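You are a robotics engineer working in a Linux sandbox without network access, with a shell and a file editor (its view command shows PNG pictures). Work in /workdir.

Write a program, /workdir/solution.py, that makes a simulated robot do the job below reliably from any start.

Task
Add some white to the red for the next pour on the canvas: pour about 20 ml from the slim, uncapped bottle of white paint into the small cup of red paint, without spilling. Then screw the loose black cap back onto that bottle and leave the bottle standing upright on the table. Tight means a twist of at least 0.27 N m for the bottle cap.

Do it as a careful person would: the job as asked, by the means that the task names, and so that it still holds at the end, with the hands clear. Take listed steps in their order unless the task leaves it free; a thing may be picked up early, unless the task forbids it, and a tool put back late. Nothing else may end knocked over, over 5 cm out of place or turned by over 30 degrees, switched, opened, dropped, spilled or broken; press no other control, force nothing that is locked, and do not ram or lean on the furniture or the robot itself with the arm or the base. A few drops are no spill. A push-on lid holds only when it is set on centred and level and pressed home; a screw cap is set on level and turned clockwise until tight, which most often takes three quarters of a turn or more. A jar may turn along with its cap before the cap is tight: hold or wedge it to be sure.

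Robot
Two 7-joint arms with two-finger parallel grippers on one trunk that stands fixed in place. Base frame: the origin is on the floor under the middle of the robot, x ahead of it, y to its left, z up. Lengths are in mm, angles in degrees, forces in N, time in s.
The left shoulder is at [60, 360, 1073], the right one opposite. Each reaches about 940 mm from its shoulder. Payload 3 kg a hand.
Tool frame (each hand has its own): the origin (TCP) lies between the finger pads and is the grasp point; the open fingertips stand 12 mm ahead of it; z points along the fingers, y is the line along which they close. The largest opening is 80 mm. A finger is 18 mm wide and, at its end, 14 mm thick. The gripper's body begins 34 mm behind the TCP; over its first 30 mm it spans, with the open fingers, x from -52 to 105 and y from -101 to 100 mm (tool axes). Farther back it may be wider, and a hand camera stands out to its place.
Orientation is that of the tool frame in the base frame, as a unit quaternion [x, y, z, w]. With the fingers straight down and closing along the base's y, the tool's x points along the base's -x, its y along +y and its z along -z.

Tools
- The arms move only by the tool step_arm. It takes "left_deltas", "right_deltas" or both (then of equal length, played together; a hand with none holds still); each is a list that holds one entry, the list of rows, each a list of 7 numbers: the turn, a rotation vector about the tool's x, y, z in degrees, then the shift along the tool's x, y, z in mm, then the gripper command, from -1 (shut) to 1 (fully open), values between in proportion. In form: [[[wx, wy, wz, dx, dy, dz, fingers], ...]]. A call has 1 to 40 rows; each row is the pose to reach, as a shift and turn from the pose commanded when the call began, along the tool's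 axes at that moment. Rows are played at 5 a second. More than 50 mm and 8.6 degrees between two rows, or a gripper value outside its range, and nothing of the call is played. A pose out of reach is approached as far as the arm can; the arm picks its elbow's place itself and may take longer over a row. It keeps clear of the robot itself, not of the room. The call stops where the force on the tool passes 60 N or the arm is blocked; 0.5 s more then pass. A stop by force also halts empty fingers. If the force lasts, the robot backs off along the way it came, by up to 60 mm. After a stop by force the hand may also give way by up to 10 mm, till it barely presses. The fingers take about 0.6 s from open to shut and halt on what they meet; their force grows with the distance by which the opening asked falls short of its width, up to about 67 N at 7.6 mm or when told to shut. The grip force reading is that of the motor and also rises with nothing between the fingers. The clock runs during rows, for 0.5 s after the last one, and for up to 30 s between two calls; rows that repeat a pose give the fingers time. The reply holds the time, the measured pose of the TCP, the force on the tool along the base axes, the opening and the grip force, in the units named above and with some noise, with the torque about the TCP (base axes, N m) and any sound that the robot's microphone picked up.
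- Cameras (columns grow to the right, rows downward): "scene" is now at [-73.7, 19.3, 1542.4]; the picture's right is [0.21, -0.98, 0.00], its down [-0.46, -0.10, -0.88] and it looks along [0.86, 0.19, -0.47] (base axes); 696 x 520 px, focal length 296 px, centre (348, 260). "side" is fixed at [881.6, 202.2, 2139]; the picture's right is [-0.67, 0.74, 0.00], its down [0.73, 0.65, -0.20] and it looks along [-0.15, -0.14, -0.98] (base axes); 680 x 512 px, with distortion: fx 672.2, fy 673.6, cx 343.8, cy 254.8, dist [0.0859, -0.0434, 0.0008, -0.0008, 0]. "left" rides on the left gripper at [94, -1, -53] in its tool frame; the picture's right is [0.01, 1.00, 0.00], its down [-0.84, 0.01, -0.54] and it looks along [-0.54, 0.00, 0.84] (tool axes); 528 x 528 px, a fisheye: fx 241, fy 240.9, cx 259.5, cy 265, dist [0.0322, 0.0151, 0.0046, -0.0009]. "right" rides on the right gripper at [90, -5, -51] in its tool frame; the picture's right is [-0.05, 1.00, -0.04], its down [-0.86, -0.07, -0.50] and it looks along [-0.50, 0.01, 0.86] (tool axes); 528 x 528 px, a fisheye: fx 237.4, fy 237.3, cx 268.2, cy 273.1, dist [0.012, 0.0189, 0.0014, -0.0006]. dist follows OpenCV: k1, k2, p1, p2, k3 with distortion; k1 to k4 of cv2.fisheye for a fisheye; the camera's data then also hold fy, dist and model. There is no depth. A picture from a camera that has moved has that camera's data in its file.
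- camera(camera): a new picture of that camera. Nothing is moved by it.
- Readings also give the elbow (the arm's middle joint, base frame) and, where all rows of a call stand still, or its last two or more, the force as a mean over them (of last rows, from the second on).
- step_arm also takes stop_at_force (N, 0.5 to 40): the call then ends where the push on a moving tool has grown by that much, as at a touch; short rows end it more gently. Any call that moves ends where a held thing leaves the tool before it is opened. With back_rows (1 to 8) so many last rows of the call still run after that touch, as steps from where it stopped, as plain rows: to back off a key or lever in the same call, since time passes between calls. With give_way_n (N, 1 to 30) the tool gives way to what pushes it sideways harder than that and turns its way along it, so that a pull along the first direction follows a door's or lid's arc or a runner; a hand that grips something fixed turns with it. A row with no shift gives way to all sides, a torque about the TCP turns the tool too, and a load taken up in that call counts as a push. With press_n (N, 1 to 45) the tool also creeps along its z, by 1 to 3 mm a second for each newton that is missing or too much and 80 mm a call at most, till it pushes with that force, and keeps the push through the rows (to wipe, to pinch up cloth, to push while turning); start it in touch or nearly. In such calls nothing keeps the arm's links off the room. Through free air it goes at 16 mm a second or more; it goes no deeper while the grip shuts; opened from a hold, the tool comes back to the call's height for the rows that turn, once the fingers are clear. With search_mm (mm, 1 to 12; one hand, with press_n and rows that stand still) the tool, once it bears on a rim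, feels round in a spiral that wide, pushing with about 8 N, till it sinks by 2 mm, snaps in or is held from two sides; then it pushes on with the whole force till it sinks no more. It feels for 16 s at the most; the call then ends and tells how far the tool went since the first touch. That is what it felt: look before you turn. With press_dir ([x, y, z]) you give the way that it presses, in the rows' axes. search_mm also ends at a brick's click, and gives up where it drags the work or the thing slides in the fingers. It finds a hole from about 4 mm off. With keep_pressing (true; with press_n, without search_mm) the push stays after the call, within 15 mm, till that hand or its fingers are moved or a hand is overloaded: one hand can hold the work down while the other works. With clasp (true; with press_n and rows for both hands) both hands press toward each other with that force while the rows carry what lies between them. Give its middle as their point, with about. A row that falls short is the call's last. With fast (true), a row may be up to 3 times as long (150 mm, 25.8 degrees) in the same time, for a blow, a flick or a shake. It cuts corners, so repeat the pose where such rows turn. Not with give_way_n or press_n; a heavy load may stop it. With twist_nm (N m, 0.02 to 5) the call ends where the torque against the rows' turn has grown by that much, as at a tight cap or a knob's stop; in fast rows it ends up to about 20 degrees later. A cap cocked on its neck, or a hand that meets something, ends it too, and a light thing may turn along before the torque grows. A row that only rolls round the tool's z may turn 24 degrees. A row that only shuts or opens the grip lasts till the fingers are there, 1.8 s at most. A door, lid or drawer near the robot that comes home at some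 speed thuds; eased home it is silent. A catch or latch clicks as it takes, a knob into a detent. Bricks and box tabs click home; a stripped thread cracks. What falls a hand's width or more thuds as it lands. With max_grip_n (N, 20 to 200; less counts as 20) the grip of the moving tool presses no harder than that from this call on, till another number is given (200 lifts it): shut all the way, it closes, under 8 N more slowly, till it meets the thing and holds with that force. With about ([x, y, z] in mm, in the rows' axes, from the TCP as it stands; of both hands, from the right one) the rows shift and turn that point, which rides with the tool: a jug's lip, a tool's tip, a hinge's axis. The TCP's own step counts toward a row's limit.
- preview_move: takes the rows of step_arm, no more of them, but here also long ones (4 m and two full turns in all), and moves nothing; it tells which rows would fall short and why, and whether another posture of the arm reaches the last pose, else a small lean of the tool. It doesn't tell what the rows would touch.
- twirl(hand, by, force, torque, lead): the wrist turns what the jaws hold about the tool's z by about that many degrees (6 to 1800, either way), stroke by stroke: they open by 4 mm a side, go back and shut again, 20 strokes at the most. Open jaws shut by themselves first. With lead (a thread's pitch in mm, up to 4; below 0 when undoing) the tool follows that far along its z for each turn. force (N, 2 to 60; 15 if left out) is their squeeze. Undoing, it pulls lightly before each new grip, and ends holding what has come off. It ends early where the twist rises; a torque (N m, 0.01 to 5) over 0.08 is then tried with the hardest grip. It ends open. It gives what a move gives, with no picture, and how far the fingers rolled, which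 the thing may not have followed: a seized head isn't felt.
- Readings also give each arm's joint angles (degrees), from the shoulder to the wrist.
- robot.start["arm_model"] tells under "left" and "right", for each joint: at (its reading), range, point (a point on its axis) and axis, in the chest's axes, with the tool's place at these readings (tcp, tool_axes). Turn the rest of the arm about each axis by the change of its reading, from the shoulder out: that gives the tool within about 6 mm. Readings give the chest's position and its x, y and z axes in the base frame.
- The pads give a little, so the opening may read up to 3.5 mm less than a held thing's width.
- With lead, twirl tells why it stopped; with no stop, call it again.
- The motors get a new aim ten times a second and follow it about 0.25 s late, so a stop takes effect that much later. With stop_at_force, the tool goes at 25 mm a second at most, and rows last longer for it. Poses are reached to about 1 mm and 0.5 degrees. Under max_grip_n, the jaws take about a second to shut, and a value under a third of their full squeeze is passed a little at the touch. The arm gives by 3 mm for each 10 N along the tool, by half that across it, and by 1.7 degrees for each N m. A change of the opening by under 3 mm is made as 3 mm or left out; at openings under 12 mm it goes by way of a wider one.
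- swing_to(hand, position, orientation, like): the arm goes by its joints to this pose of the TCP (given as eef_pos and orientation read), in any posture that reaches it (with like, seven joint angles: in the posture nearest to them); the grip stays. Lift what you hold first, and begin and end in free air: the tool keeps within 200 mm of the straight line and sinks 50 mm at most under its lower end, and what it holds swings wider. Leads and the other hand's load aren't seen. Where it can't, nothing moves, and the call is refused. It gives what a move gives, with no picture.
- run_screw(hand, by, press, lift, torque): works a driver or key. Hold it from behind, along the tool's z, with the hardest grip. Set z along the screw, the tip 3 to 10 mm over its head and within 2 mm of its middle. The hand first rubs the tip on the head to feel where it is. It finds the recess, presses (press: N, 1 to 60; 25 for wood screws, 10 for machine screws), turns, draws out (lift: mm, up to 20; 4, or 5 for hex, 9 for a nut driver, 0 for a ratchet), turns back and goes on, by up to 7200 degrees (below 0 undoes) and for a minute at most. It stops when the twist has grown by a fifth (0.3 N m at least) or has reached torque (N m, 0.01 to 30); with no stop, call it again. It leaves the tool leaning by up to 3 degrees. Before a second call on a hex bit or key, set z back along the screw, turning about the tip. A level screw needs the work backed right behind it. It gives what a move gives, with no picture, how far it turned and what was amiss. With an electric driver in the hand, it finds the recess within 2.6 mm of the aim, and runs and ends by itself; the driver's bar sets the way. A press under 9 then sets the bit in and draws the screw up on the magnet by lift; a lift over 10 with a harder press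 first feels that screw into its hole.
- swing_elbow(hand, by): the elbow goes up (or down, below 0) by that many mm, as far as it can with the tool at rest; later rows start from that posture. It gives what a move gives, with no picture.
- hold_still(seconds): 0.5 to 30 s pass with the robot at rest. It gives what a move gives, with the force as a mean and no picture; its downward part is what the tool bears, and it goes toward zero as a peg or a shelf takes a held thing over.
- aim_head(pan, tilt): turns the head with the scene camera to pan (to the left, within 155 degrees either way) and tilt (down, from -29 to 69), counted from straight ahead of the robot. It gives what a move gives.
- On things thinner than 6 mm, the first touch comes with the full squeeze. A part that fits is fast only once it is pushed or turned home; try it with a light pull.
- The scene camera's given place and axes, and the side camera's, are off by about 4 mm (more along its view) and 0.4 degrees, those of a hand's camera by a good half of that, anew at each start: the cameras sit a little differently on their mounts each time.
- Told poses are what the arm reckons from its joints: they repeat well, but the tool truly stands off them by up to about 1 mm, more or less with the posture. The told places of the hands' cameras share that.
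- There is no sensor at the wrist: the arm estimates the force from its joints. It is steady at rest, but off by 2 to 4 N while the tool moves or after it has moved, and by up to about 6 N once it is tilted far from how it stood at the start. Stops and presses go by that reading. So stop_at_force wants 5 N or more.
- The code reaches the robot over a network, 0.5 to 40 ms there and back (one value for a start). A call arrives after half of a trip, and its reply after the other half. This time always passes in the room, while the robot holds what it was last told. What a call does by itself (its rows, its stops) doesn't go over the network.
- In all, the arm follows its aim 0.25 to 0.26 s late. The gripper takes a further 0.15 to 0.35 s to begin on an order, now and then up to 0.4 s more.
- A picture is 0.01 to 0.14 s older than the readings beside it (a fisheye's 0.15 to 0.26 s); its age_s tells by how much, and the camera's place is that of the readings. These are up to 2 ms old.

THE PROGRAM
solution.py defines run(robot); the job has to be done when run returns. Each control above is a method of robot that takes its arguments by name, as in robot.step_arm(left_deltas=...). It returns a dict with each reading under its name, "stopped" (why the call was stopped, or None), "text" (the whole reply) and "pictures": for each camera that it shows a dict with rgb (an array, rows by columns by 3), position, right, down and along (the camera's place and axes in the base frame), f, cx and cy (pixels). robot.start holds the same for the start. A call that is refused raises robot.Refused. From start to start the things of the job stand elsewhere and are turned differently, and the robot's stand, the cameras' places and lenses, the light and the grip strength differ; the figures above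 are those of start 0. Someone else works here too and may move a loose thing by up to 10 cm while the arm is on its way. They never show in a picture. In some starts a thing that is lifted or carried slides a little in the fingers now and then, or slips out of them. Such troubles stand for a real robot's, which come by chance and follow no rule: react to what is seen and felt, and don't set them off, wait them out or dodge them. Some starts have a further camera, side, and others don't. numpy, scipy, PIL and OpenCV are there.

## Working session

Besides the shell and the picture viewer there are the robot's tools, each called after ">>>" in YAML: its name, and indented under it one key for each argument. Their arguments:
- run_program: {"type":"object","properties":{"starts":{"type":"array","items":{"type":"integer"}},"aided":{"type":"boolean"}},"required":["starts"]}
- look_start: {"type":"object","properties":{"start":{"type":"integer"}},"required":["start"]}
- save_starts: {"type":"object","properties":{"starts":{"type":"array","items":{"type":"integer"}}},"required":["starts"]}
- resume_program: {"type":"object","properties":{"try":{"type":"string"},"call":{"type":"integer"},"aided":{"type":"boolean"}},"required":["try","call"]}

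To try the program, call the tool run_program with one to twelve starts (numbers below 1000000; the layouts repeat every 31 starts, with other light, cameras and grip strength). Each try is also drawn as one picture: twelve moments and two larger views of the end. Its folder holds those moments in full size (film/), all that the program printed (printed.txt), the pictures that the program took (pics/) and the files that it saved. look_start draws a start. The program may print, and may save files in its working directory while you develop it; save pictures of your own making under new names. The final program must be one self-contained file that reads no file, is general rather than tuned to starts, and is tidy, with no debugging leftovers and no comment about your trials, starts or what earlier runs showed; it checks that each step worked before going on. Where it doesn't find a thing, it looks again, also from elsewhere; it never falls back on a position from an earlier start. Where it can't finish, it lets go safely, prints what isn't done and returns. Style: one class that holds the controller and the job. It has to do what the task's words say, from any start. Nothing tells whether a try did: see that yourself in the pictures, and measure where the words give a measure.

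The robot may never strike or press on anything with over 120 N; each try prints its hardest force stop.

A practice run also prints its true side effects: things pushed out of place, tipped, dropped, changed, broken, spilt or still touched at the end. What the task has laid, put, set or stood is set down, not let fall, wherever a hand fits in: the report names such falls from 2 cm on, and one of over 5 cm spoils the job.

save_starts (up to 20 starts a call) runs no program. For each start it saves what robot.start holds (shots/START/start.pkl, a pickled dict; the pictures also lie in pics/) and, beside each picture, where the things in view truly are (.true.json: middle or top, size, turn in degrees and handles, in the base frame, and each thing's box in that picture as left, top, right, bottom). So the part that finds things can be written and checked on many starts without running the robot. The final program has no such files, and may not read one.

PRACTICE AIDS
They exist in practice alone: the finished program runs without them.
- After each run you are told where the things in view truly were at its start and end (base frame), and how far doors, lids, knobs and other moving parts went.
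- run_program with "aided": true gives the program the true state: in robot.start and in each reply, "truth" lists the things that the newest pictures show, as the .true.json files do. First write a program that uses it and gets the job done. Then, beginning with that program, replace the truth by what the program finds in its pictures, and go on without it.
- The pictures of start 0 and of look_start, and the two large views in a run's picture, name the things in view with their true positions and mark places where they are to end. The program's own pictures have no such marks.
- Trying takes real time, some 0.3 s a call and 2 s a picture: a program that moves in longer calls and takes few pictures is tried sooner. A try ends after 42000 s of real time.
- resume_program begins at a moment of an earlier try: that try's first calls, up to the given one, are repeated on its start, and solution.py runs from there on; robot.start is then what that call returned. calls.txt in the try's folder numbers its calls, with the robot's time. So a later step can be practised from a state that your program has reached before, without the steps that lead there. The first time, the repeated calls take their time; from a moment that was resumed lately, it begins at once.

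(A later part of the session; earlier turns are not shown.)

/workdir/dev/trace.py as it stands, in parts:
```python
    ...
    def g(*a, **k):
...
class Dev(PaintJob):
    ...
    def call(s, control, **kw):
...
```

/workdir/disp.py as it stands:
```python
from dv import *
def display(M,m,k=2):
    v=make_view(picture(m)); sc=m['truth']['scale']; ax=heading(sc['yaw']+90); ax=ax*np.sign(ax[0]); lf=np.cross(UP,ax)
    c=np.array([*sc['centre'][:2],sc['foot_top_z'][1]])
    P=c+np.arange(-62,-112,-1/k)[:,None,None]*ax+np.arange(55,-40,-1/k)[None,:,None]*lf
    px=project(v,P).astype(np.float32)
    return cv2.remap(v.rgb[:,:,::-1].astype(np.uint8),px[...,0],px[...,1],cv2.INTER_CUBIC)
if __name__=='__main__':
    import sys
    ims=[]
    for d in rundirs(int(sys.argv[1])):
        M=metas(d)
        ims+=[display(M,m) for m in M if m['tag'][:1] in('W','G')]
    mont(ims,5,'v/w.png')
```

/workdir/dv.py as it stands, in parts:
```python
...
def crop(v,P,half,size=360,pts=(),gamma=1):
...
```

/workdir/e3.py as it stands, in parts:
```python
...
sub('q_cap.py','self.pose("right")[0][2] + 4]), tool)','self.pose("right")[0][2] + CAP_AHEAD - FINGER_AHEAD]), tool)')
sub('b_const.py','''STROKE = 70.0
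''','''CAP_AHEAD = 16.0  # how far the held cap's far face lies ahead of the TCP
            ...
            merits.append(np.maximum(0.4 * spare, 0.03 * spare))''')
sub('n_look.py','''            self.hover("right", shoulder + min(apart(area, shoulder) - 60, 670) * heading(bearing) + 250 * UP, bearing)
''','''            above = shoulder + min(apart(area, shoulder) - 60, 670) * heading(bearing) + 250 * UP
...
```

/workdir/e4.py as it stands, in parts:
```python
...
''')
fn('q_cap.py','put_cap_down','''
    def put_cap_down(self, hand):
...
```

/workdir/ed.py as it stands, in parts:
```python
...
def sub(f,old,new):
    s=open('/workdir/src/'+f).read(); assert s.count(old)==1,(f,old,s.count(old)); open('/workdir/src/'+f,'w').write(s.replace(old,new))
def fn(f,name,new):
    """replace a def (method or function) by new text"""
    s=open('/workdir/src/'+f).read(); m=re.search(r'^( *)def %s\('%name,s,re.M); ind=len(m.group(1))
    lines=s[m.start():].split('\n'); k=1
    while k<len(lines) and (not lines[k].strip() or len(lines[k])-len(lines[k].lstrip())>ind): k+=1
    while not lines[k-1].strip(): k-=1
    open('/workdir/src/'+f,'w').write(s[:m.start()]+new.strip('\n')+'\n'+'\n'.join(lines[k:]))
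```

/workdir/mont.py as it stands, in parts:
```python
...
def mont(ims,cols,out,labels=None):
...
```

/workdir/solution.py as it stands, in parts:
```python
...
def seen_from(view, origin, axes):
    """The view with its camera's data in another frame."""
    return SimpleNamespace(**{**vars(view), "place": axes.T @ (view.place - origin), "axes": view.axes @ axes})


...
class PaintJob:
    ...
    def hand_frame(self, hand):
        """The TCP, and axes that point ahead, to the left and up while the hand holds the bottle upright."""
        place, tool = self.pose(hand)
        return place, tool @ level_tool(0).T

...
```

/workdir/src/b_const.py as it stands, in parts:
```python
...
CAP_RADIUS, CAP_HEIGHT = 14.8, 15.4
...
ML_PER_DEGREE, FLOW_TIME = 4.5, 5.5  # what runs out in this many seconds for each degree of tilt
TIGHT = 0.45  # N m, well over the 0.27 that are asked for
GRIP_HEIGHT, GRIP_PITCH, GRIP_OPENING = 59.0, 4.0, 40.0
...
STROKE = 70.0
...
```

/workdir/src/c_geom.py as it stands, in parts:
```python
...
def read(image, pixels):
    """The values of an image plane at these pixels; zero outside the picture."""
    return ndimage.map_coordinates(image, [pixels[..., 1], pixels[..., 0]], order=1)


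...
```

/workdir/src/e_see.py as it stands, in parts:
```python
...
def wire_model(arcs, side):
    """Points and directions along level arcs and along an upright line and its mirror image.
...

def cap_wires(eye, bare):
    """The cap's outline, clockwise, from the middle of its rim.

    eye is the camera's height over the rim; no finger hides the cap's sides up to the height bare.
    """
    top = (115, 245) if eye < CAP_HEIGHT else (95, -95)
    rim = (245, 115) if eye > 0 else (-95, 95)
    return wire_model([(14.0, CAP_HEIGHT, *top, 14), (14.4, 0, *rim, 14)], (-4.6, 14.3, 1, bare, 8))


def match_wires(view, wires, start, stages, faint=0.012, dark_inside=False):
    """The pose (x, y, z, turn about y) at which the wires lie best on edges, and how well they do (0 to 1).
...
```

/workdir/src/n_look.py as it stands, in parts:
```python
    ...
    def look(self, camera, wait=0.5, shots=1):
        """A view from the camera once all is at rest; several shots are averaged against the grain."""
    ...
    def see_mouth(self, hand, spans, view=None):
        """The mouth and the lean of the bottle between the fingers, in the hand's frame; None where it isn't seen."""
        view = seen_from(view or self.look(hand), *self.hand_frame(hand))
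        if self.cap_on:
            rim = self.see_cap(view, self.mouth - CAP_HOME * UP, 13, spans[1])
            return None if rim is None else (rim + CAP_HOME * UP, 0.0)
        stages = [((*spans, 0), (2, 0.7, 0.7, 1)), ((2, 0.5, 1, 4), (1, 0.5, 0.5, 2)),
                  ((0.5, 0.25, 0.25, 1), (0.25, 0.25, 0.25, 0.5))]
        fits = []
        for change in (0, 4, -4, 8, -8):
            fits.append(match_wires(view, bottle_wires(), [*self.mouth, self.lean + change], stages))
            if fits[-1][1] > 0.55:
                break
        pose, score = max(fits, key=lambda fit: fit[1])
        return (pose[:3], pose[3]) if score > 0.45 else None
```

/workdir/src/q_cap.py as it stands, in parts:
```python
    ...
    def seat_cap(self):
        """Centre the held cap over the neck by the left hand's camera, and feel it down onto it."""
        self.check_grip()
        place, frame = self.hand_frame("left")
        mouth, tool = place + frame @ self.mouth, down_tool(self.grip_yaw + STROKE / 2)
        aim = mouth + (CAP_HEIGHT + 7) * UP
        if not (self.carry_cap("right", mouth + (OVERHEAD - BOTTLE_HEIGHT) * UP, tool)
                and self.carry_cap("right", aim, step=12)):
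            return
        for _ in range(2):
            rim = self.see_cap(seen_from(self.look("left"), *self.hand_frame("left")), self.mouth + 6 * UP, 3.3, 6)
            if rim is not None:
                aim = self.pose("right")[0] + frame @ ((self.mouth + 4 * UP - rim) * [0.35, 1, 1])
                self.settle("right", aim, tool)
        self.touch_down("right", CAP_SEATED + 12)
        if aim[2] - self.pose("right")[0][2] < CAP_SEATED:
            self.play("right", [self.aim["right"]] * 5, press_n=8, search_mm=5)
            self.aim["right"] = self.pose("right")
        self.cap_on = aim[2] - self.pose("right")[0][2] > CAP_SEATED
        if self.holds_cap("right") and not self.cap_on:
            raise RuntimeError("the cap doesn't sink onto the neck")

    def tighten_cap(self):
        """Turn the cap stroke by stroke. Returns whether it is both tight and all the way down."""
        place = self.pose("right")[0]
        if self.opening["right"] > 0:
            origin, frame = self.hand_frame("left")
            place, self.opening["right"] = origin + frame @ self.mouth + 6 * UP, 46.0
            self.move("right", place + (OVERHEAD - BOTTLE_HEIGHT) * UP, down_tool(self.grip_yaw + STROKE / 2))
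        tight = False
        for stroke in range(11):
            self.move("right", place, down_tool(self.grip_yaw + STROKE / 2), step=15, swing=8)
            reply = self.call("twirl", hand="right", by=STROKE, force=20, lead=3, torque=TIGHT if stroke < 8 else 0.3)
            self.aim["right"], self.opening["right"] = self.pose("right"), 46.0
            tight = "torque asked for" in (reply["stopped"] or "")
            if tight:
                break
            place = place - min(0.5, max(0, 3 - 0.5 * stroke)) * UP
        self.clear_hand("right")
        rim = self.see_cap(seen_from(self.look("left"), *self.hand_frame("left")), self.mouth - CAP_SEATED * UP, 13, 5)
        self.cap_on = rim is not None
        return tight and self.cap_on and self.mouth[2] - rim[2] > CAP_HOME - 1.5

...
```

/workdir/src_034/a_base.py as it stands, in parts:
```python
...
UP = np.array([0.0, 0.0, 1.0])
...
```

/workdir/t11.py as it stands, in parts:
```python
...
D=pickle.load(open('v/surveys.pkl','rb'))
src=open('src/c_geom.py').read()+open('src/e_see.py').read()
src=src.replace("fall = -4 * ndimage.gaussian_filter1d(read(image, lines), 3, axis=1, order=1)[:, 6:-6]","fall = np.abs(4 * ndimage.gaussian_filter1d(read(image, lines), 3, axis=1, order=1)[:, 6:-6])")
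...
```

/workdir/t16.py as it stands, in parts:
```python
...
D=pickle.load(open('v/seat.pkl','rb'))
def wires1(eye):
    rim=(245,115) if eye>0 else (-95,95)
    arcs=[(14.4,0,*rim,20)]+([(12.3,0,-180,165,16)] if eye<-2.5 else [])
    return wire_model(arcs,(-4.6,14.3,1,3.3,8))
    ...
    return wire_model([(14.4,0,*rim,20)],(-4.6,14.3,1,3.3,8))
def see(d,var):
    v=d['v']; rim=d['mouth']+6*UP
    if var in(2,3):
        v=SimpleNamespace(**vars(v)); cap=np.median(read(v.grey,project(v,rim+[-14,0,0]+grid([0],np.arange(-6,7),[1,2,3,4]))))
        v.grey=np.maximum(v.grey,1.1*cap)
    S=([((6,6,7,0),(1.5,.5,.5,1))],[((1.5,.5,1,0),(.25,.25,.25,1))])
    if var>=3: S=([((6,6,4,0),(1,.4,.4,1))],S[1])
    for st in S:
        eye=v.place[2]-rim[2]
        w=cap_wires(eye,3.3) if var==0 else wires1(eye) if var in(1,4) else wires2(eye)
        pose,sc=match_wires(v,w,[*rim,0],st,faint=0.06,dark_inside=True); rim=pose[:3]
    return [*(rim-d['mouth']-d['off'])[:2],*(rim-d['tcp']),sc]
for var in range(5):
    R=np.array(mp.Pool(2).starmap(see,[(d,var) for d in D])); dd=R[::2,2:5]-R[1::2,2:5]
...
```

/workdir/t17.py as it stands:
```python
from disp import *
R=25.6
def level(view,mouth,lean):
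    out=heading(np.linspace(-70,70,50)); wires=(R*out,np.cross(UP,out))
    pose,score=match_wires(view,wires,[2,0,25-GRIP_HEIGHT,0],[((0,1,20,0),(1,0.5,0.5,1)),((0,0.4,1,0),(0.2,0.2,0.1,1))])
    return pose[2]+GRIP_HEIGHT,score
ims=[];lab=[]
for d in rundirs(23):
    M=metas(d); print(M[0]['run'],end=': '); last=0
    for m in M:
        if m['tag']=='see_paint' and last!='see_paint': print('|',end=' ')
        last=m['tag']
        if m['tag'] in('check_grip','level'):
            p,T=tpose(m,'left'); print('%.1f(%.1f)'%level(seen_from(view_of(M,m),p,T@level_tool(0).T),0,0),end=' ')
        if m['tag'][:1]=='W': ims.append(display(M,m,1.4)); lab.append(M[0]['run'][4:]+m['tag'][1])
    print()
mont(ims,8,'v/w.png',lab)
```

```bash
cd /workdir && python - <<'E'
s=open('t16.py').read(); s=s[:s.index('for var in range(5)')]
exec(s)
R=np.array([see(d,1) for d in D]); dd=np.hypot(*(R[::2,2:4]-R[1::2,2:4]).T); ims=[];lab=[]
for i in np.argsort(-dd)[:4]:
  for j in (2*i,2*i+1):
    d=D[j]; v=SimpleNamespace(**vars(d['v'])); v.rgb=np.dstack([v.grey]*3); rim=R[j,2:5]+d['tcp']
    im=crop(v,rim,140,560,pts=[rim+wires1(v.place[2]-rim[2])[0]],gamma=.7); g=(im[...,1]==255)&(im[...,0]==0); im[cv2.dilate(g.astype(np.uint8),np.ones((2,2)))>0]=(0,255,0)
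    ims.append(im[190:370]); lab.append('%s %s'%(d['run'],R[j,[0,1,5]].round(2)))
mont(ims,2,'v/a.png',lab)
E
```

```text
(no output)
```

View /workdir/v/a.png

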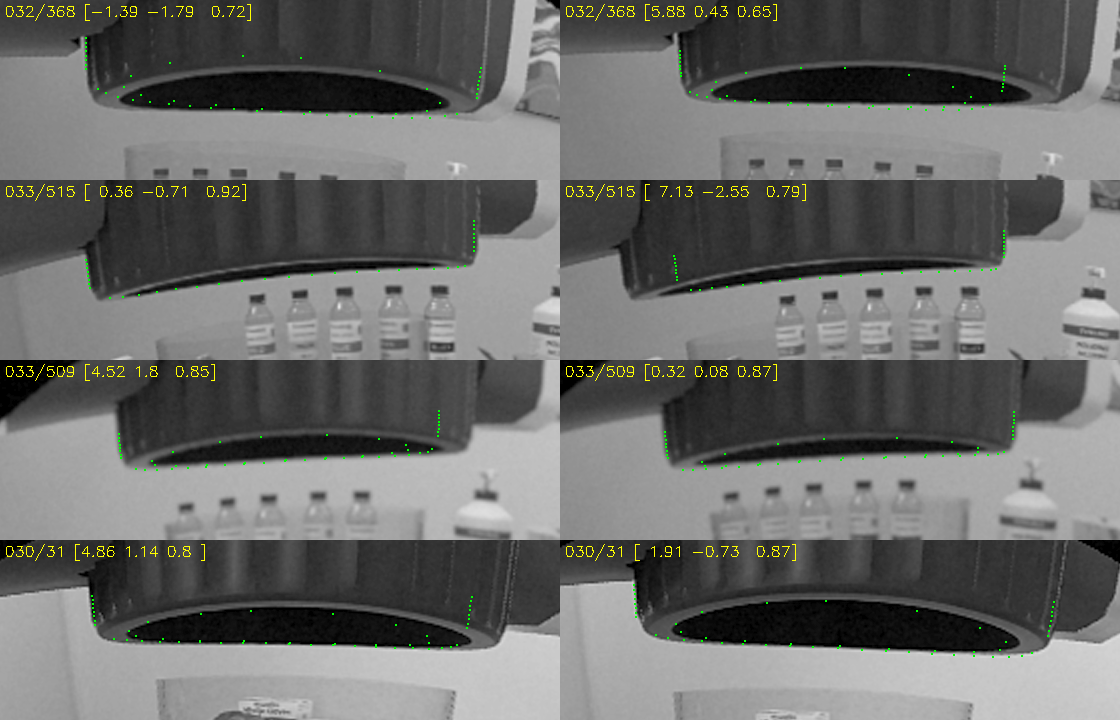

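```bash
cd /workdir && python - <<'E'
s=open('t16.py').read(); s=s[:s.index('def see(')]+'''
def see(d,var):
    blur,faint,wf=var
    v=SimpleNamespace(**vars(d['v'])); rim=d['mouth']+6*UP
    if blur: v.grey=cv2.GaussianBlur(v.grey,(0,0),blur)
    for st in ([((8,8,6,0),(1.5,.5,.5,1))],[((1.5,.5,1,0),(.25,.25,.25,1))]):
        pose,sc=match_wires(v,[wires1,wires2][wf](v.place[2]-rim[2]),[*rim,0],st,faint=faint,dark_inside=True); rim=pose[:3]
    return [*(rim-d['mouth']-d['off'])[:2],*(rim-d['tcp']),sc]
'''+s[s.index('for var in range(5)'):].replace('range(5)','[(0,.2,0),(2,.06,0),(2,.12,0),(2,.12,1),(3,.1,0)]')
open('t17.py','w').write(s)
E
python t17.py
```

```text
(0, 0.2, 0) mean [  0.88   0.39  -0.1   -0.17 -18.73   0.66] sd [1.94 1.16 2.04 0.92 1.05 0.07] pair [1.51 0.89 0.26] worst [5.9  5.96 7.09 8.78] sc [0.52 0.53 0.53 0.53]
    [('33/515', [8.4, -2.7, -18.1, 0.6]), ('33/513', [7.0, 0.7, -17.2, 0.6]), ('33/515', [5.6, 2.0, -18.2, 0.7]), ('32/368', [5.9, 0.4, -17.2, 0.5])]
(2, 0.06, 0) mean [  1.12   0.4    0.14  -0.15 -18.65   0.83] sd [1.68 1.13 1.7  0.87 1.03 0.05] pair [1.19 0.52 0.3 ] worst [5.13 5.93 5.96 7.88] sc [0.7  0.7  0.73 0.73]
    [('32/368', [7.9, 0.5, -17.4, 0.7]), ('33/515', [5.6, 2.0, -17.9, 0.8]), ('34/520', [5.2, 2.9, -17.0, 0.8]), ('32/368', [5.1, -0.1, -17.7, 0.7])]
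(2, 0.12, 0) mean [  1.36   0.47   0.38  -0.08 -18.58   0.7 ] sd [2.   1.11 2.04 0.92 1.06 0.05] pair [1.09 0.47 0.27] worst [ 5.59  6.82  8.96 10.44] sc [0.6 0.6 0.6 0.6]
    [('32/368', [10.4, 1.2, -16.9, 0.6]), ('32/368', [8.9, 1.2, -17.0, 0.6]), ('33/513', [6.8, 0.5, -17.2, 0.7]), ('34/520', [4.9, 2.6, -17.0, 0.7])]
(2, 0.12, 1) mean [ -0.92  -0.27  -1.9   -0.83 -18.67   0.72] sd [3.11 1.22 3.09 1.16 1.03 0.05] pair [2.9  1.21 0.46] worst [6.56 6.6  7.04 8.71] sc [0.61 0.62 0.64 0.64]
    [('32/368', [8.6, 1.2, -16.7, 0.7]), ('29/60', [-7.0, 0.1, -20.6, 0.7]), ('31/42', [-6.3, -1.9, -19.1, 0.7]), ('29/34', [-5.2, -4.0, -19.9, 0.7])]
(3, 0.1, 0) mean [  1.15   0.3    0.17  -0.25 -18.58   0.69] sd [1.92 1.16 1.85 0.88 1.05 0.04] pair [1.42 0.41 0.45] worst [4.72 4.77 5.13 6.37] sc [0.6 0.6 0.6 0.6]
    [('34/520', [5.7, 2.9, -16.7, 0.7]), ('32/368', [5.1, -0.1, -17.5, 0.6]), ('34/525', [4.3, -2.0, -18.3, 0.7]), ('32/506', [4.6, 0.9, -18.3, 0.7])]
```

```bash
cd /workdir && python - <<'E'
s=open('t16.py').read(); s=s[:s.index('def see(')]+'''
def W(eye,n):
    rim=(245,115) if eye>0 else (-95,95)
    arcs=[(14.4,0,*rim,14)]+([(12.3,0,-180,165,16)] if eye<-1.5 else [])
    return wire_model(arcs,(-4.6,14.3,1,3,n))
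def see(d,var):
    blur,faint,n,step=var
    v=SimpleNamespace(**vars(d['v'])); rim=d['mouth']+6*UP
    if blur: v.grey=cv2.GaussianBlur(v.grey,(0,0),blur)
    for st in ([((6,6,7,0),(1.5,.5,.5,1))],[((6,3,1,0),(step,.25,.25,1))]):
        pose,sc=match_wires(v,W(v.place[2]-rim[2],n),[d['mouth'][0],*rim[1:],0],st,faint=faint,dark_inside=True); rim=pose[:3]
    return [*(rim-d['mouth']-d['off'])[:2],*(rim-d['tcp']),sc]
'''+s[s.index('for var in range(5)'):].replace('range(5)','[(0,.06,8,.5),(0,.06,20,.5),(1.5,.06,20,.5),(1.5,.03,14,.5)]')
open('t17.py','w').write(s)
E
python t17.py
```

```text
(0, 0.06, 8, 0.5) mean [  0.45   0.27  -0.53  -0.28 -18.78   0.85] sd [1.14 1.15 1.38 0.77 1.02 0.06] pair [0.65 0.29 0.25] worst [3.27 3.38 3.51 4.02] sc [0.67 0.69 0.71 0.71]
    [('34/525', [3.3, -2.2, -18.6, 0.9]), ('34/525', [2.7, -2.2, -18.6, 0.9]), ('32/337', [1.3, 3.1, -18.2, 0.8]), ('34/520', [2.7, 1.9, -17.5, 0.8])]
(0, 0.06, 20, 0.5) mean [ -0.04   0.12  -1.02  -0.43 -18.84   0.82] sd [2.15 1.13 2.02 0.91 1.05 0.07] pair [1.39 0.48 0.36] worst [6.21 6.26 6.42 6.79] sc [0.64 0.65 0.71 0.73]
    [('29/60', [-6.8, 0.1, -20.8, 0.8]), ('29/60', [-6.4, 0.3, -20.7, 0.8]), ('30/60', [-6.3, 0.4, -21.5, 0.8]), ('34/528', [-6.1, 1.0, -17.9, 0.8])]
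(1.5, 0.06, 20, 0.5) mean [ -0.66  -0.14  -1.64  -0.7  -18.97   0.8 ] sd [2.5  1.2  2.63 1.13 1.02 0.06] pair [1.94 0.85 0.4 ] worst [6.26 6.32 6.43 6.79] sc [0.64 0.64 0.71 0.72]
    [('29/60', [-6.8, 0.1, -20.8, 0.8]), ('29/60', [-6.4, 0.5, -20.9, 0.8]), ('25/25', [-5.7, -2.8, -19.8, 0.7]), ('30/60', [-6.3, 0.4, -21.2, 0.8])]
(1.5, 0.03, 14, 0.5) mean [  0.44   0.28  -0.54  -0.27 -18.76   0.88] sd [1.87 1.2  1.91 0.9  1.   0.05] pair [0.97 0.41 0.3 ] worst [5.2  5.29 5.49 5.72] sc [0.72 0.72 0.75 0.77]
    [('34/528', [-5.6, 1.0, -17.9, 0.9]), ('34/520', [4.7, 2.9, -17.0, 0.8]), ('32/368', [-4.6, -2.6, -18.0, 0.8]), ('34/528', [-5.0, 1.3, -18.7, 0.9])]
```

```bash
cd /workdir && python - <<'E'
from ed import *
fn('e_see.py','cap_wires','''
def cap_wires(eye, held):
    """The cap's edges, clockwise round what is dark, from the middle of its rim.

    eye is the camera's height over the rim. Of a held cap, only what stands out under the fingers counts.
    """
    arcs = [(14.4, 0, *((245, 115) if eye > 0 else (-95, 95)), 14)]
    if not held:
        arcs.append((14.0, CAP_HEIGHT, *((115, 245) if eye < CAP_HEIGHT else (95, -95)), 14))
    elif eye < -1.5:
        arcs.append((12.3, 0, -180, 165, 16))
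    return wire_model(arcs, (-4.6, 14.3, 1, 3 if held else 13, 8))
''')
fn('n_look.py','see_cap','''
    def see_cap(self, view, guess, span, held=False):
        """The middle of the cap's rim in the hand's frame, near the guess; None where it isn't seen."""
        rim = guess
        for stage in (((6, span, 7, 0), (1.5, 0.5, 0.5, 1)), ((6, 3, 1, 0), (0.5, 0.25, 0.25, 1))):
            wires = cap_wires(view.place[2] - rim[2], held)
            pose, score = match_wires(view, wires, [guess[0], *rim[1:], 0], [stage], faint=0.06, dark_inside=True)
            rim = pose[:3]
        return rim if score > 0.5 else None
''')
sub('n_look.py','CAP_HOME * UP, 13, spans[1])','CAP_HOME * UP, spans[1])')
sub('q_cap.py','''            rim = self.see_cap(seen_from(self.look("left"), *self.hand_frame("left")), self.mouth + 6 * UP, 3.3, 6)
''','''            view = seen_from(self.look("left"), *self.hand_frame("left"))
            rim = self.see_cap(view, self.mouth + 6 * UP, 6, held=True)
''')
sub('q_cap.py','[0.35, 1, 1]','[0.6, 1, 1]')
sub('q_cap.py','CAP_SEATED * UP, 13, 5)','CAP_SEATED * UP, 5)')
sub('q_cap.py','''            reply = self.call("twirl", hand="right", by=STROKE, force=20, lead=3, torque=TIGHT if stroke < 8 else 0.3)
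''','''            reply = self.call("twirl", hand="right", by=STROKE, lead=3, force=20 if stroke < 4 else 55,
                              torque=TIGHT if stroke < 8 else JUST_TIGHT)
''')
sub('b_const.py','TIGHT = 0.45  # N m, well over the 0.27 that are asked for','TIGHT, JUST_TIGHT = 0.45, 0.3  # N m: the twist that is aimed at, and the least that will do where the pads slip')
E
cat src/*.py dev/trace.py dev/nopour.py > solution.py; python -c "import solution"; awk 'length>120' src/*.py
```

```text
(no output)
```

>>> run_program:
  starts: [523,527,525,524,520,513,558,589,529,530]
  aided: true

```text
start 523: the program ran to its end; ended at 228 s after 167 calls; force stops 0; side effects: none; picture: runs/035_start523/film.png
truly, at the start (base frame, mm): white paint bottle middle [778.0, -66.0, 872.0], turned 60.0 degrees; red paint cup middle [769.0, 34.0, 821.0], turned 58.0 degrees; bottle cap middle [786.0, -261.0, 803.0], turned -90.0 degrees
truly, at the end (base frame, mm): white paint bottle middle [743.0, -89.0, 872.0], turned 44.0 degrees; red paint cup middle [769.0, 34.0, 821.0], turned 58.0 degrees; bottle cap middle [743.0, -89.0, 944.0], turned -46.0 degrees
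truly, parts that move: scale tare button slides from 0 (shut) to 2 (open) mm: -0 at the start, -0 to -0 on the way, -0 at the end; spray bottle trigger turns from 0 (shut) to 20 (open) degrees: -0 at the start, -0 to -0 on the way, -0 at the end; orange pot lid turns from 0 (shut) to 130 (open) degrees: -0 at the start, -0 to -0 on the way, -0 at the end
Done: about 20 ml poured, the cap is tight and the bottle stands.

start 527: the program ran to its end; ended at 243 s after 172 calls; force stops 0; side effects: none; picture: runs/035_start527/film.png
truly, at the start (base frame, mm): white paint bottle middle [876.0, 222.0, 881.0], turned -102.0 degrees; red paint cup middle [675.0, 129.0, 831.0], turned 165.0 degrees; bottle cap middle [799.0, -122.0, 812.0], turned -59.0 degrees
truly, at the end (base frame, mm): white paint bottle middle [740.0, -224.0, 881.0], turned -120.0 degrees; red paint cup middle [675.0, 129.0, 831.0], turned 165.0 degrees; bottle cap middle [740.0, -224.0, 953.0], turned -43.0 degrees
truly, parts that move: scale tare button slides from 0 (shut) to 2 (open) mm: -0 at the start, -0 to -0 on the way, -0 at the end; spray bottle trigger turns from 0 (shut) to 20 (open) degrees: -0 at the start, -0 to -0 on the way, -0 at the end; orange pot lid turns from 0 (shut) to 130 (open) degrees: -0 at the start, -0 to -0 on the way, -0 at the end
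Done: about 20 ml poured, the cap is tight and the bottle stands.

start 525: the program ran to its end; ended at 338 s after 248 calls; force stops 0; side effects: none; picture: runs/035_start525/film.png
truly, at the start (base frame, mm): white paint bottle middle [757.0, 56.0, 873.0], turned -149.0 degrees; red paint cup middle [753.0, 226.0, 823.0], turned 149.0 degrees; bottle cap middle [839.0, -141.0, 804.0], turned -56.0 degrees
truly, at the end (base frame, mm): white paint bottle middle [785.0, -90.0, 873.0], turned -158.0 degrees; red paint cup middle [753.0, 226.0, 823.0], turned 149.0 degrees
truly, parts that move: scale tare button slides from 0 (shut) to 2 (open) mm: -0 at the start, -0 to -0 on the way, -0 at the end; spray bottle trigger turns from 0 (shut) to 20 (open) degrees: -0 at the start, -0 to -0 on the way, -0 at the end
Done: about 20 ml poured, the cap is tight and the bottle stands.

start 524: the program ran to its end; ended at 220 s after 158 calls; force stops 0; side effects: none; picture: runs/035_start524/film.png
truly, at the start (base frame, mm): white paint bottle middle [727.0, 5.0, 874.0], turned -138.0 degrees; red paint cup middle [742.0, 262.0, 824.0], turned -64.0 degrees
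truly, at the end (base frame, mm): white paint bottle middle [755.0, -14.0, 874.0], turned -134.0 degrees; red paint cup middle [742.0, 262.0, 824.0], turned -64.0 degrees
truly, parts that move: scale tare button slides from 0 (shut) to 2 (open) mm: -0 at the start, -0 to -0 on the way, -0 at the end; spray bottle trigger turns from 0 (shut) to 20 (open) degrees: -0 at the start, -0 to -0 on the way, -0 at the end
Done: about 20 ml poured, the cap is tight and the bottle stands.

start 520: the program ran to its end; ended at 220 s after 161 calls; force stops 0; side effects: none; picture: runs/035_start520/film.png
truly, at the start (base frame, mm): white paint bottle middle [788.0, -104.0, 876.0], turned 143.0 degrees; red paint cup middle [849.0, 63.0, 826.0], turned -86.0 degrees
truly, at the end (base frame, mm): white paint bottle middle [740.0, -1.0, 876.0], turned 147.0 degrees; red paint cup middle [849.0, 63.0, 826.0], turned -86.0 degrees
truly, parts that move: scale tare button slides from 0 (shut) to 2 (open) mm: -0 at the start, -0 to -0 on the way, -0 at the end; orange pot lid turns from 0 (shut) to 130 (open) degrees: -0 at the start, -0 to -0 on the way, -0 at the end; spray bottle trigger turns from 0 (shut) to 20 (open) degrees: -0 at the start, -0 to -0 on the way, -0 at the end
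Done: about 20 ml poured, the cap is tight and the bottle stands.

start 513: the program ran to its end; ended at 284 s after 214 calls; force stops 0; side effects: none; picture: runs/035_start513/film.png
truly, at the start (base frame, mm): white paint bottle middle [859.0, 78.0, 872.0], turned -67.0 degrees; red paint cup middle [726.0, 388.0, 822.0], turned 140.0 degrees; bottle cap middle [787.0, -158.0, 804.0], turned -126.0 degrees; scale tare button middle [881.0, -89.0, 815.0], slid to -0.0 (shut 0.0, open 2.0)
truly, at the end (base frame, mm): white paint bottle middle [739.0, 16.0, 872.0], turned -70.0 degrees; red paint cup middle [726.0, 388.0, 822.0], turned 140.0 degrees
truly, parts that move: scale tare button slides from 0 (shut) to 2 (open) mm: -0 at the start, -0 to -0 on the way, -0 at the end; orange pot lid turns from 0 (shut) to 130 (open) degrees: -0 at the start, -0 to -0 on the way, -0 at the end; spray bottle trigger turns from 0 (shut) to 20 (open) degrees: -0 at the start, -0 to -0 on the way, -0 at the end
Setback in pouring the white paint: the bottle has slid in the fingers
Done: about 20 ml poured, the cap is tight and the bottle stands.

start 558: the program ran to its end; ended at 242 s after 174 calls; force stops 0; side effects: none; picture: runs/035_start558/film.png
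truly, at the start (base frame, mm): white paint bottle middle [876.0, 222.0, 881.0], turned -102.0 degrees; red paint cup middle [675.0, 129.0, 831.0], turned 165.0 degrees; bottle cap middle [799.0, -122.0, 812.0], turned -59.0 degrees
truly, at the end (base frame, mm): white paint bottle middle [739.0, -225.0, 881.0], turned -113.0 degrees; red paint cup middle [675.0, 129.0, 831.0], turned 165.0 degrees; bottle cap middle [739.0, -225.0, 953.0], turned -40.0 degrees
truly, parts that move: scale tare button slides from 0 (shut) to 2 (open) mm: -0 at the start, -0 to -0 on the way, -0 at the end; spray bottle trigger turns from 0 (shut) to 20 (open) degrees: -0 at the start, -0 to -0 on the way, -0 at the end; orange pot lid turns from 0 (shut) to 130 (open) degrees: -0 at the start, -0 to -0 on the way, -0 at the end
Done: about 20 ml poured, the cap is tight and the bottle stands.

start 589: the program ran to its end; ended at 242 s after 173 calls; force stops 0; side effects: none; picture: runs/035_start589/film.png
truly, at the start (base frame, mm): white paint bottle middle [876.0, 222.0, 881.0], turned -102.0 degrees; red paint cup middle [675.0, 129.0, 831.0], turned 165.0 degrees; bottle cap middle [799.0, -122.0, 812.0], turned -59.0 degrees; scale tare button middle [944.0, -165.0, 823.0], slid to -0.0 (shut 0.0, open 2.0)
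truly, at the end (base frame, mm): white paint bottle middle [740.0, -227.0, 881.0], turned -116.0 degrees; red paint cup middle [675.0, 129.0, 831.0], turned 165.0 degrees; bottle cap middle [740.0, -227.0, 953.0], turned -38.0 degrees
truly, parts that move: scale tare button slides from 0 (shut) to 2 (open) mm: -0 at the start, -0 to -0 on the way, -0 at the end; spray bottle trigger turns from 0 (shut) to 20 (open) degrees: -0 at the start, -0 to -0 on the way, -0 at the end; orange pot lid turns from 0 (shut) to 130 (open) degrees: -0 at the start, -0 to -0 on the way, -0 at the end
Done: about 20 ml poured, the cap is tight and the bottle stands.

start 529: the program ran to its end; ended at 216 s after 164 calls; force stops 0; side effects: none; picture: runs/035_start529/film.png
truly, at the start (base frame, mm): white paint bottle middle [828.0, 34.0, 879.0], turned 110.0 degrees; red paint cup middle [752.0, 157.0, 829.0], turned -95.0 degrees; bottle cap middle [745.0, -256.0, 811.0], turned -66.0 degrees
truly, at the end (base frame, mm): white paint bottle middle [709.0, 0.0, 879.0], turned 84.0 degrees; red paint cup middle [752.0, 157.0, 829.0], turned -95.0 degrees
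truly, parts that move: scale tare button slides from 0 (shut) to 2 (open) mm: -0 at the start, -0 to -0 on the way, -0 at the end; spray bottle trigger turns from 0 (shut) to 20 (open) degrees: -0 at the start, -0 to -0 on the way, -0 at the end; orange pot lid turns from 0 (shut) to 130 (open) degrees: -0 at the start, -0 to -0 on the way, -0 at the end
Done: about 20 ml poured, the cap is tight and the bottle stands.

start 530: the program ran to its end; ended at 217 s after 162 calls; force stops 0; side effects: none; picture: runs/035_start530/film.png
truly, at the start (base frame, mm): white paint bottle middle [762.0, -169.0, 870.0], turned -5.0 degrees; red paint cup middle [869.0, -4.0, 820.0], turned -41.0 degrees
truly, at the end (base frame, mm): white paint bottle middle [768.0, -45.0, 870.0], turned 4.0 degrees; red paint cup middle [869.0, -4.0, 820.0], turned -41.0 degrees
truly, parts that move: scale tare button slides from 0 (shut) to 2 (open) mm: -0 at the start, -0 to -0 on the way, -0 at the end; spray bottle trigger turns from 0 (shut) to 20 (open) degrees: -0 at the start, -0 to -0 on the way, -0 at the end; orange pot lid turns from 0 (shut) to 130 (open) degrees: -0 at the start, -0 to -0 on the way, -0 at the end
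Done: about 20 ml poured, the cap is tight and the bottle stands.
```

```bash
cd /workdir && python audit.py 35 | grep -v "camera_off\|find_rim\|pour" | cut -c1-150; cat src/*.py > solution.py; cp -r src src_036; python -c "import solution"; wc -l solution.py
```

```text
depth 10 med 13.00 max 13.60 | 12.30(35/558) 12.80(35/530) 13.00(35/520) 13.00(35/524)
disc False 22 med 0.62 max 0.68 | 0.52(35/527) 0.53(35/525) 0.53(35/525) 0.53(35/558)
disc False near 11 med 0.62 max 0.70 | 0.45(35/530) 0.52(35/520) 0.57(35/525) 0.57(35/527)
grasp 11 med 25.00 max 25.00 | 11.41(35/523) 13.36(35/527) 13.53(35/589) 14.38(35/558)
mouth tipped 22 med 0.67 max 0.72 | 0.55(35/513) 0.57(35/589) 0.59(35/527) 0.61(35/524) 0.61(35/558) 0.62(35/523) 0.64(35/530)
mouth up 105 med 0.65 max 0.79 | 0.43(35/513) 0.47(35/513) 0.49(35/513) 0.50(35/513) 0.50(35/525) 0.51(35/513) 0.51(35/513)
row find_cap 12 med 15.00 max 17.00 | 12.00(35/525) 14.00(35/529) 14.00(35/589) 15.00(35/513)
row seat_cap 10 med 11.00 max 12.00 | 6.00(35/513) 6.00(35/589) 7.00(35/524) 7.00(35/558)
row stand_bottle 25 med 14.00 max 15.00 | 14.00(35/513) 14.00(35/520) 14.00(35/520) 14.00(35/524)
see_cap release_bottle 10 med 0.79 max 0.95 | 0.64(35/524) 0.70(35/513) 0.73(35/523) 0.73(35/530)
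see_cap seat_cap 20 med 0.89 max 0.95 | 0.53(35/524) 0.56(35/524) 0.83(35/558) 0.87(35/523)
see_cap tighten_cap 10 med 0.80 max 0.94 | 0.59(35/524) 0.69(35/513) 0.69(35/530) 0.76(35/520)
standing 151 med 0.55 max 0.89 | 0.00(35/530) 0.10(35/530) 0.21(35/527) 0.26(35/529)
strokes 10 med 4.00 max 5.00 | 4.00(35/513) 4.00(35/520) 4.00(35/524) 4.00(35/529)
1440 solution.py
```

>>> run_program:
  starts: [1000,1001,1002,1003,1004,1005,1006,1007,1008,1009,1010,1011]

```text
start 1000: the program ran to its end; ended at 1103 s after 1102 calls; force stops 0; side effects: bottle white/cap on the floor; picture: runs/036_start1000/film.png
truly, at the start (base frame, mm): white paint bottle middle [818.0, -37.0, 885.0], turned 143.0 degrees; red paint cup middle [742.0, 174.0, 835.0], turned 57.0 degrees; bottle cap middle [811.0, -190.0, 817.0], turned -116.0 degrees
truly, at the end (base frame, mm): white paint bottle middle [764.0, -58.0, 885.0], turned 173.0 degrees; red paint cup middle [742.0, 174.0, 835.0], turned 57.0 degrees
truly, parts that move: scale tare button slides from 0 (shut) to 2 (open) mm: -0 at the start, -0 to -0 on the way, -0 at the end; spray bottle trigger turns from 0 (shut) to 20 (open) degrees: -0 at the start, -0 to -0 on the way, -0 at the end
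Setback in screwing the cap on: the cap isn't to be seen
Setback in screwing the cap on: the cap isn't to be seen
Setback in screwing the cap on: the cap isn't to be seen
Setback in screwing the cap on: the cap isn't to be seen
Setback in screwing the cap on: the cap isn't to be seen
Setback in screwing the cap on: the cap isn't to be seen
Setback in screwing the cap on: the bottle has slid in the fingers
Setback in screwing the cap on: the cap isn't to be seen
Setback in screwing the cap on: the cap isn't to be seen
Setback in screwing the cap on: the cap isn't to be seen
Not done: screwing the cap on, leaving the bottle standing (about 18 ml poured).

start 1001: the program ran to its end; ended at 244 s after 179 calls; force stops 0; side effects: none; picture: runs/036_start1001/film.png
truly, at the start (base frame, mm): white paint bottle middle [826.0, -55.0, 880.0], turned 169.0 degrees; red paint cup middle [770.0, 282.0, 830.0], turned 130.0 degrees; bottle cap middle [752.0, -156.0, 811.0], turned -141.0 degrees
truly, at the end (base frame, mm): white paint bottle middle [710.0, 16.0, 880.0], turned -175.0 degrees; red paint cup middle [770.0, 282.0, 830.0], turned 130.0 degrees
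truly, parts that move: scale tare button slides from 0 (shut) to 2 (open) mm: -0 at the start, -0 to -0 on the way, -0 at the end; spray bottle trigger turns from 0 (shut) to 20 (open) degrees: -0 at the start, -0 to -0 on the way, -0 at the end
Done: about 21 ml poured, the cap is tight and the bottle stands.

start 1002: the program ran to its end; ended at 261 s after 194 calls; force stops 0; side effects: none; picture: runs/036_start1002/film.png
truly, at the start (base frame, mm): white paint bottle middle [669.0, -193.0, 868.0], turned -106.0 degrees; red paint cup middle [818.0, 385.0, 818.0], turned -105.0 degrees
truly, at the end (base frame, mm): white paint bottle middle [725.0, 15.0, 868.0], turned -88.0 degrees; red paint cup middle [818.0, 385.0, 818.0], turned -105.0 degrees
truly, parts that move: scale tare button slides from 0 (shut) to 2 (open) mm: -0 at the start, -0 to -0 on the way, -0 at the end; spray bottle trigger turns from 0 (shut) to 20 (open) degrees: -0 at the start, -0 to -0 on the way, -0 at the end
Done: about 17 ml poured, the cap is tight and the bottle stands.

start 1003: the program ran to its end; ended at 250 s after 194 calls; force stops 0; side effects: none; picture: runs/036_start1003/film.png
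truly, at the start (base frame, mm): white paint bottle middle [710.0, 51.0, 871.0], turned 130.0 degrees; red paint cup middle [793.0, 80.0, 821.0], turned 126.0 degrees; bottle cap middle [765.0, -193.0, 803.0], turned -153.0 degrees
truly, at the end (base frame, mm): white paint bottle middle [741.0, -14.0, 871.0], turned 147.0 degrees; red paint cup middle [793.0, 80.0, 821.0], turned 126.0 degrees
truly, parts that move: scale tare button slides from 0 (shut) to 2 (open) mm: -0 at the start, -0 to -0 on the way, -0 at the end; spray bottle trigger turns from 0 (shut) to 20 (open) degrees: -0 at the start, -0 to -0 on the way, -0 at the end; orange pot lid turns from 0 (shut) to 130 (open) degrees: -0 at the start, -0 to -0 on the way, -0 at the end
Done: about 21 ml poured, the cap is tight and the bottle stands.

start 1004: the program ran to its end; ended at 358 s after 267 calls; force stops 0; side effects: none; picture: runs/036_start1004/film.png
truly, at the start (base frame, mm): white paint bottle middle [808.0, 111.0, 875.0], turned -19.0 degrees; red paint cup middle [765.0, 22.0, 824.0], turned -166.0 degrees
truly, at the end (base frame, mm): white paint bottle middle [784.0, -150.0, 875.0], turned -12.0 degrees; red paint cup middle [765.0, 22.0, 824.0], turned -166.0 degrees; bottle cap middle [784.0, -150.0, 947.0], turned -10.0 degrees
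truly, parts that move: scale tare button slides from 0 (shut) to 2 (open) mm: -0 at the start, -0 to -0 on the way, -0 at the end; orange pot lid turns from 0 (shut) to 130 (open) degrees: -0 at the start, -0 to -0 on the way, -0 at the end; spray bottle trigger turns from 0 (shut) to 20 (open) degrees: -0 at the start, -0 to -0 on the way, -0 at the end
Done: about 19 ml poured, the cap is tight and the bottle stands.

start 1005: the program ran to its end; ended at 251 s after 184 calls; force stops 0; side effects: none; picture: runs/036_start1005/film.png
truly, at the start (base frame, mm): white paint bottle middle [711.0, -130.0, 882.0], turned 157.0 degrees; red paint cup middle [743.0, 317.0, 832.0], turned 140.0 degrees; bottle cap middle [770.0, -233.0, 813.0], turned -151.0 degrees
truly, at the end (base frame, mm): white paint bottle middle [757.0, -29.0, 882.0], turned 168.0 degrees; red paint cup middle [743.0, 317.0, 832.0], turned 140.0 degrees
truly, parts that move: scale tare button slides from 0 (shut) to 2 (open) mm: -0 at the start, -0 to -0 on the way, -0 at the end; spray bottle trigger turns from 0 (shut) to 20 (open) degrees: -0 at the start, -0 to -0 on the way, -0 at the end; orange pot lid turns from 0 (shut) to 130 (open) degrees: -0 at the start, -0 to -0 on the way, -0 at the end
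Done: about 18 ml poured, the cap is tight and the bottle stands.

start 1006: the program ran to its end; ended at 378 s after 290 calls; force stops 0; side effects: none; picture: runs/036_start1006/film.png
truly, at the start (base frame, mm): white paint bottle middle [801.0, 96.0, 870.0], turned 90.0 degrees; red paint cup middle [749.0, 210.0, 820.0], turned -146.0 degrees; bottle cap middle [826.0, -101.0, 802.0], turned -135.0 degrees
truly, at the end (base frame, mm): white paint bottle middle [711.0, 89.0, 870.0], turned 58.0 degrees; red paint cup middle [749.0, 210.0, 820.0], turned -146.0 degrees; bottle cap middle [711.0, 89.0, 942.0], turned -38.0 degrees
truly, parts that move: scale tare button slides from 0 (shut) to 2 (open) mm: -0 at the start, -0 to -0 on the way, -0 at the end; spray bottle trigger turns from 0 (shut) to 20 (open) degrees: -0 at the start, -0 to -0 on the way, -0 at the end; orange pot lid turns from 0 (shut) to 130 (open) degrees: -0 at the start, -0 to -0 on the way, -0 at the end
Setback in pouring the white paint: the bottle has slid in the fingers
Done: about 18 ml poured, the cap is tight and the bottle stands.

start 1007: the program ran to its end; ended at 255 s after 197 calls; force stops 0; side effects: none; picture: runs/036_start1007/film.png
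truly, at the start (base frame, mm): white paint bottle middle [818.0, -110.0, 876.0], turned 66.0 degrees; red paint cup middle [742.0, 118.0, 826.0], turned 2.0 degrees; bottle cap middle [752.0, -261.0, 808.0], turned -85.0 degrees
truly, at the end (base frame, mm): white paint bottle middle [718.0, -17.0, 876.0], turned 84.0 degrees; red paint cup middle [742.0, 118.0, 826.0], turned 2.0 degrees
truly, parts that move: scale tare button slides from 0 (shut) to 2 (open) mm: -0 at the start, -0 to -0 on the way, -0 at the end; orange pot lid turns from 0 (shut) to 130 (open) degrees: -0 at the start, -0 to -0 on the way, -0 at the end; spray bottle trigger turns from 0 (shut) to 20 (open) degrees: -0 at the start, -0 to -0 on the way, -0 at the end
Done: about 21 ml poured, the cap is tight and the bottle stands.

start 1008: the program ran to its end; ended at 264 s after 187 calls; force stops 0; side effects: none; picture: runs/036_start1008/film.png
truly, at the start (base frame, mm): white paint bottle middle [755.0, -153.0, 868.0], turned -56.0 degrees; red paint cup middle [837.0, 156.0, 818.0], turned -58.0 degrees; green-tipped stir stick middle [919.0, 23.0, 839.0], turned 122.0 degrees; bottle cap middle [768.0, -226.0, 799.0], turned -77.0 degrees; green paint cup middle [931.0, 3.0, 818.0], turned -80.0 degrees
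truly, at the end (base frame, mm): white paint bottle middle [740.0, 2.0, 868.0], turned -43.0 degrees; red paint cup middle [837.0, 156.0, 818.0], turned -58.0 degrees
truly, parts that move: scale tare button slides from 0 (shut) to 2 (open) mm: -0 at the start, -0 to -0 on the way, -0 at the end; spray bottle trigger turns from 0 (shut) to 20 (open) degrees: -0 at the start, -0 to -0 on the way, -0 at the end
Done: about 19 ml poured, the cap is tight and the bottle stands.

start 1009: the program ran to its end; ended at 263 s after 181 calls; force stops 0; side effects: none; picture: runs/036_start1009/film.png
truly, at the start (base frame, mm): white paint bottle middle [859.0, 78.0, 872.0], turned -67.0 degrees; red paint cup middle [726.0, 388.0, 822.0], turned 140.0 degrees; bottle cap middle [787.0, -158.0, 804.0], turned -126.0 degrees; scale tare button middle [881.0, -89.0, 815.0], slid to -0.0 (shut 0.0, open 2.0)
truly, at the end (base frame, mm): white paint bottle middle [740.0, 16.0, 872.0], turned -69.0 degrees; red paint cup middle [726.0, 388.0, 822.0], turned 140.0 degrees
truly, parts that move: scale tare button slides from 0 (shut) to 2 (open) mm: -0 at the start, -0 to -0 on the way, -0 at the end; spray bottle trigger turns from 0 (shut) to 20 (open) degrees: -0 at the start, -0 to -0 on the way, -0 at the end; orange pot lid turns from 0 (shut) to 130 (open) degrees: -0 at the start, -0 to -0 on the way, -0 at the end
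Done: about 22 ml poured, the cap is tight and the bottle stands.

start 1010: the program ran to its end; ended at 249 s after 186 calls; force stops 0; side effects: none; picture: runs/036_start1010/film.png
truly, at the start (base frame, mm): white paint bottle middle [690.0, -167.0, 876.0], turned 19.0 degrees; red paint cup middle [819.0, 66.0, 826.0], turned 103.0 degrees; bottle cap middle [759.0, -187.0, 807.0], turned -39.0 degrees
truly, at the end (base frame, mm): white paint bottle middle [726.0, 0.0, 876.0], turned 31.0 degrees; red paint cup middle [819.0, 66.0, 826.0], turned 103.0 degrees
truly, parts that move: scale tare button slides from 0 (shut) to 2 (open) mm: -0 at the start, -0 to -0 on the way, -0 at the end; spray bottle trigger turns from 0 (shut) to 20 (open) degrees: -0 at the start, -0 to -0 on the way, -0 at the end
Done: about 23 ml poured, the cap is tight and the bottle stands.

start 1011: the program ran to its end; ended at 304 s after 227 calls; force stops 0; side effects: none; picture: runs/036_start1011/film.png
truly, at the start (base frame, mm): white paint bottle middle [727.0, -183.0, 880.0], turned -38.0 degrees; red paint cup middle [828.0, 115.0, 829.0], turned 10.0 degrees; bottle cap middle [731.0, -261.0, 811.0], turned -131.0 degrees; sponge middle [854.0, -476.0, 819.0]
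truly, at the end (base frame, mm): white paint bottle middle [650.0, -255.0, 880.0], turned -44.0 degrees; red paint cup middle [828.0, 115.0, 829.0], turned 10.0 degrees; bottle cap middle [650.0, -255.0, 952.0], turned -27.0 degrees
truly, parts that move: scale tare button slides from 0 (shut) to 2 (open) mm: -0 at the start, -0 to -0 on the way, -0 at the end; spray bottle trigger turns from 0 (shut) to 20 (open) degrees: -0 at the start, -0 to -0 on the way, -0 at the end
Done: about 19 ml poured, the cap is tight and the bottle stands.
```

```bash
cd /workdir && ls runs/036_start1000 | head; grep -n -i "stopp\|left the\|thud" runs/036_start1000/calls.txt | head -8 | cut -c1-200; sed -n 125,165p runs/036_start1000/calls.txt | cut -c1-130
```

```text
calls.txt
film
film.png
pics
printed.txt
solution.py
125 131.2 s step_arm
126 132.2 s hold_still
127 132.2 s camera
128 134.7 s step_arm
129 135.7 s hold_still
130 135.7 s camera
131 135.7 s camera
132 135.7 s camera
133 140.0 s step_arm
134 141.6 s step_arm
135 142.6 s hold_still
136 142.6 s camera
137 142.6 s camera
138 144.8 s step_arm
139 145.5 s step_arm
140 146.2 s step_arm
141 146.9 s step_arm
142 150.4 s step_arm
143 151.1 s step_arm
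144 151.8 s step_arm
145 153.1 s step_arm
146 155.0 s step_arm
147 156.5 s step_arm
148 158.2 s step_arm
149 161.5 s step_arm
150 162.5 s hold_still
151 162.5 s camera
152 162.6 s camera
153 162.6 s camera
154 163.4 s step_arm
155 164.4 s hold_still
156 164.5 s camera
157 164.5 s camera
158 164.5 s camera
159 166.2 s step_arm
160 167.2 s hold_still
161 167.2 s camera
162 167.2 s camera
163 167.3 s camera
164 169.3 s step_arm
165 170.3 s hold_still
```

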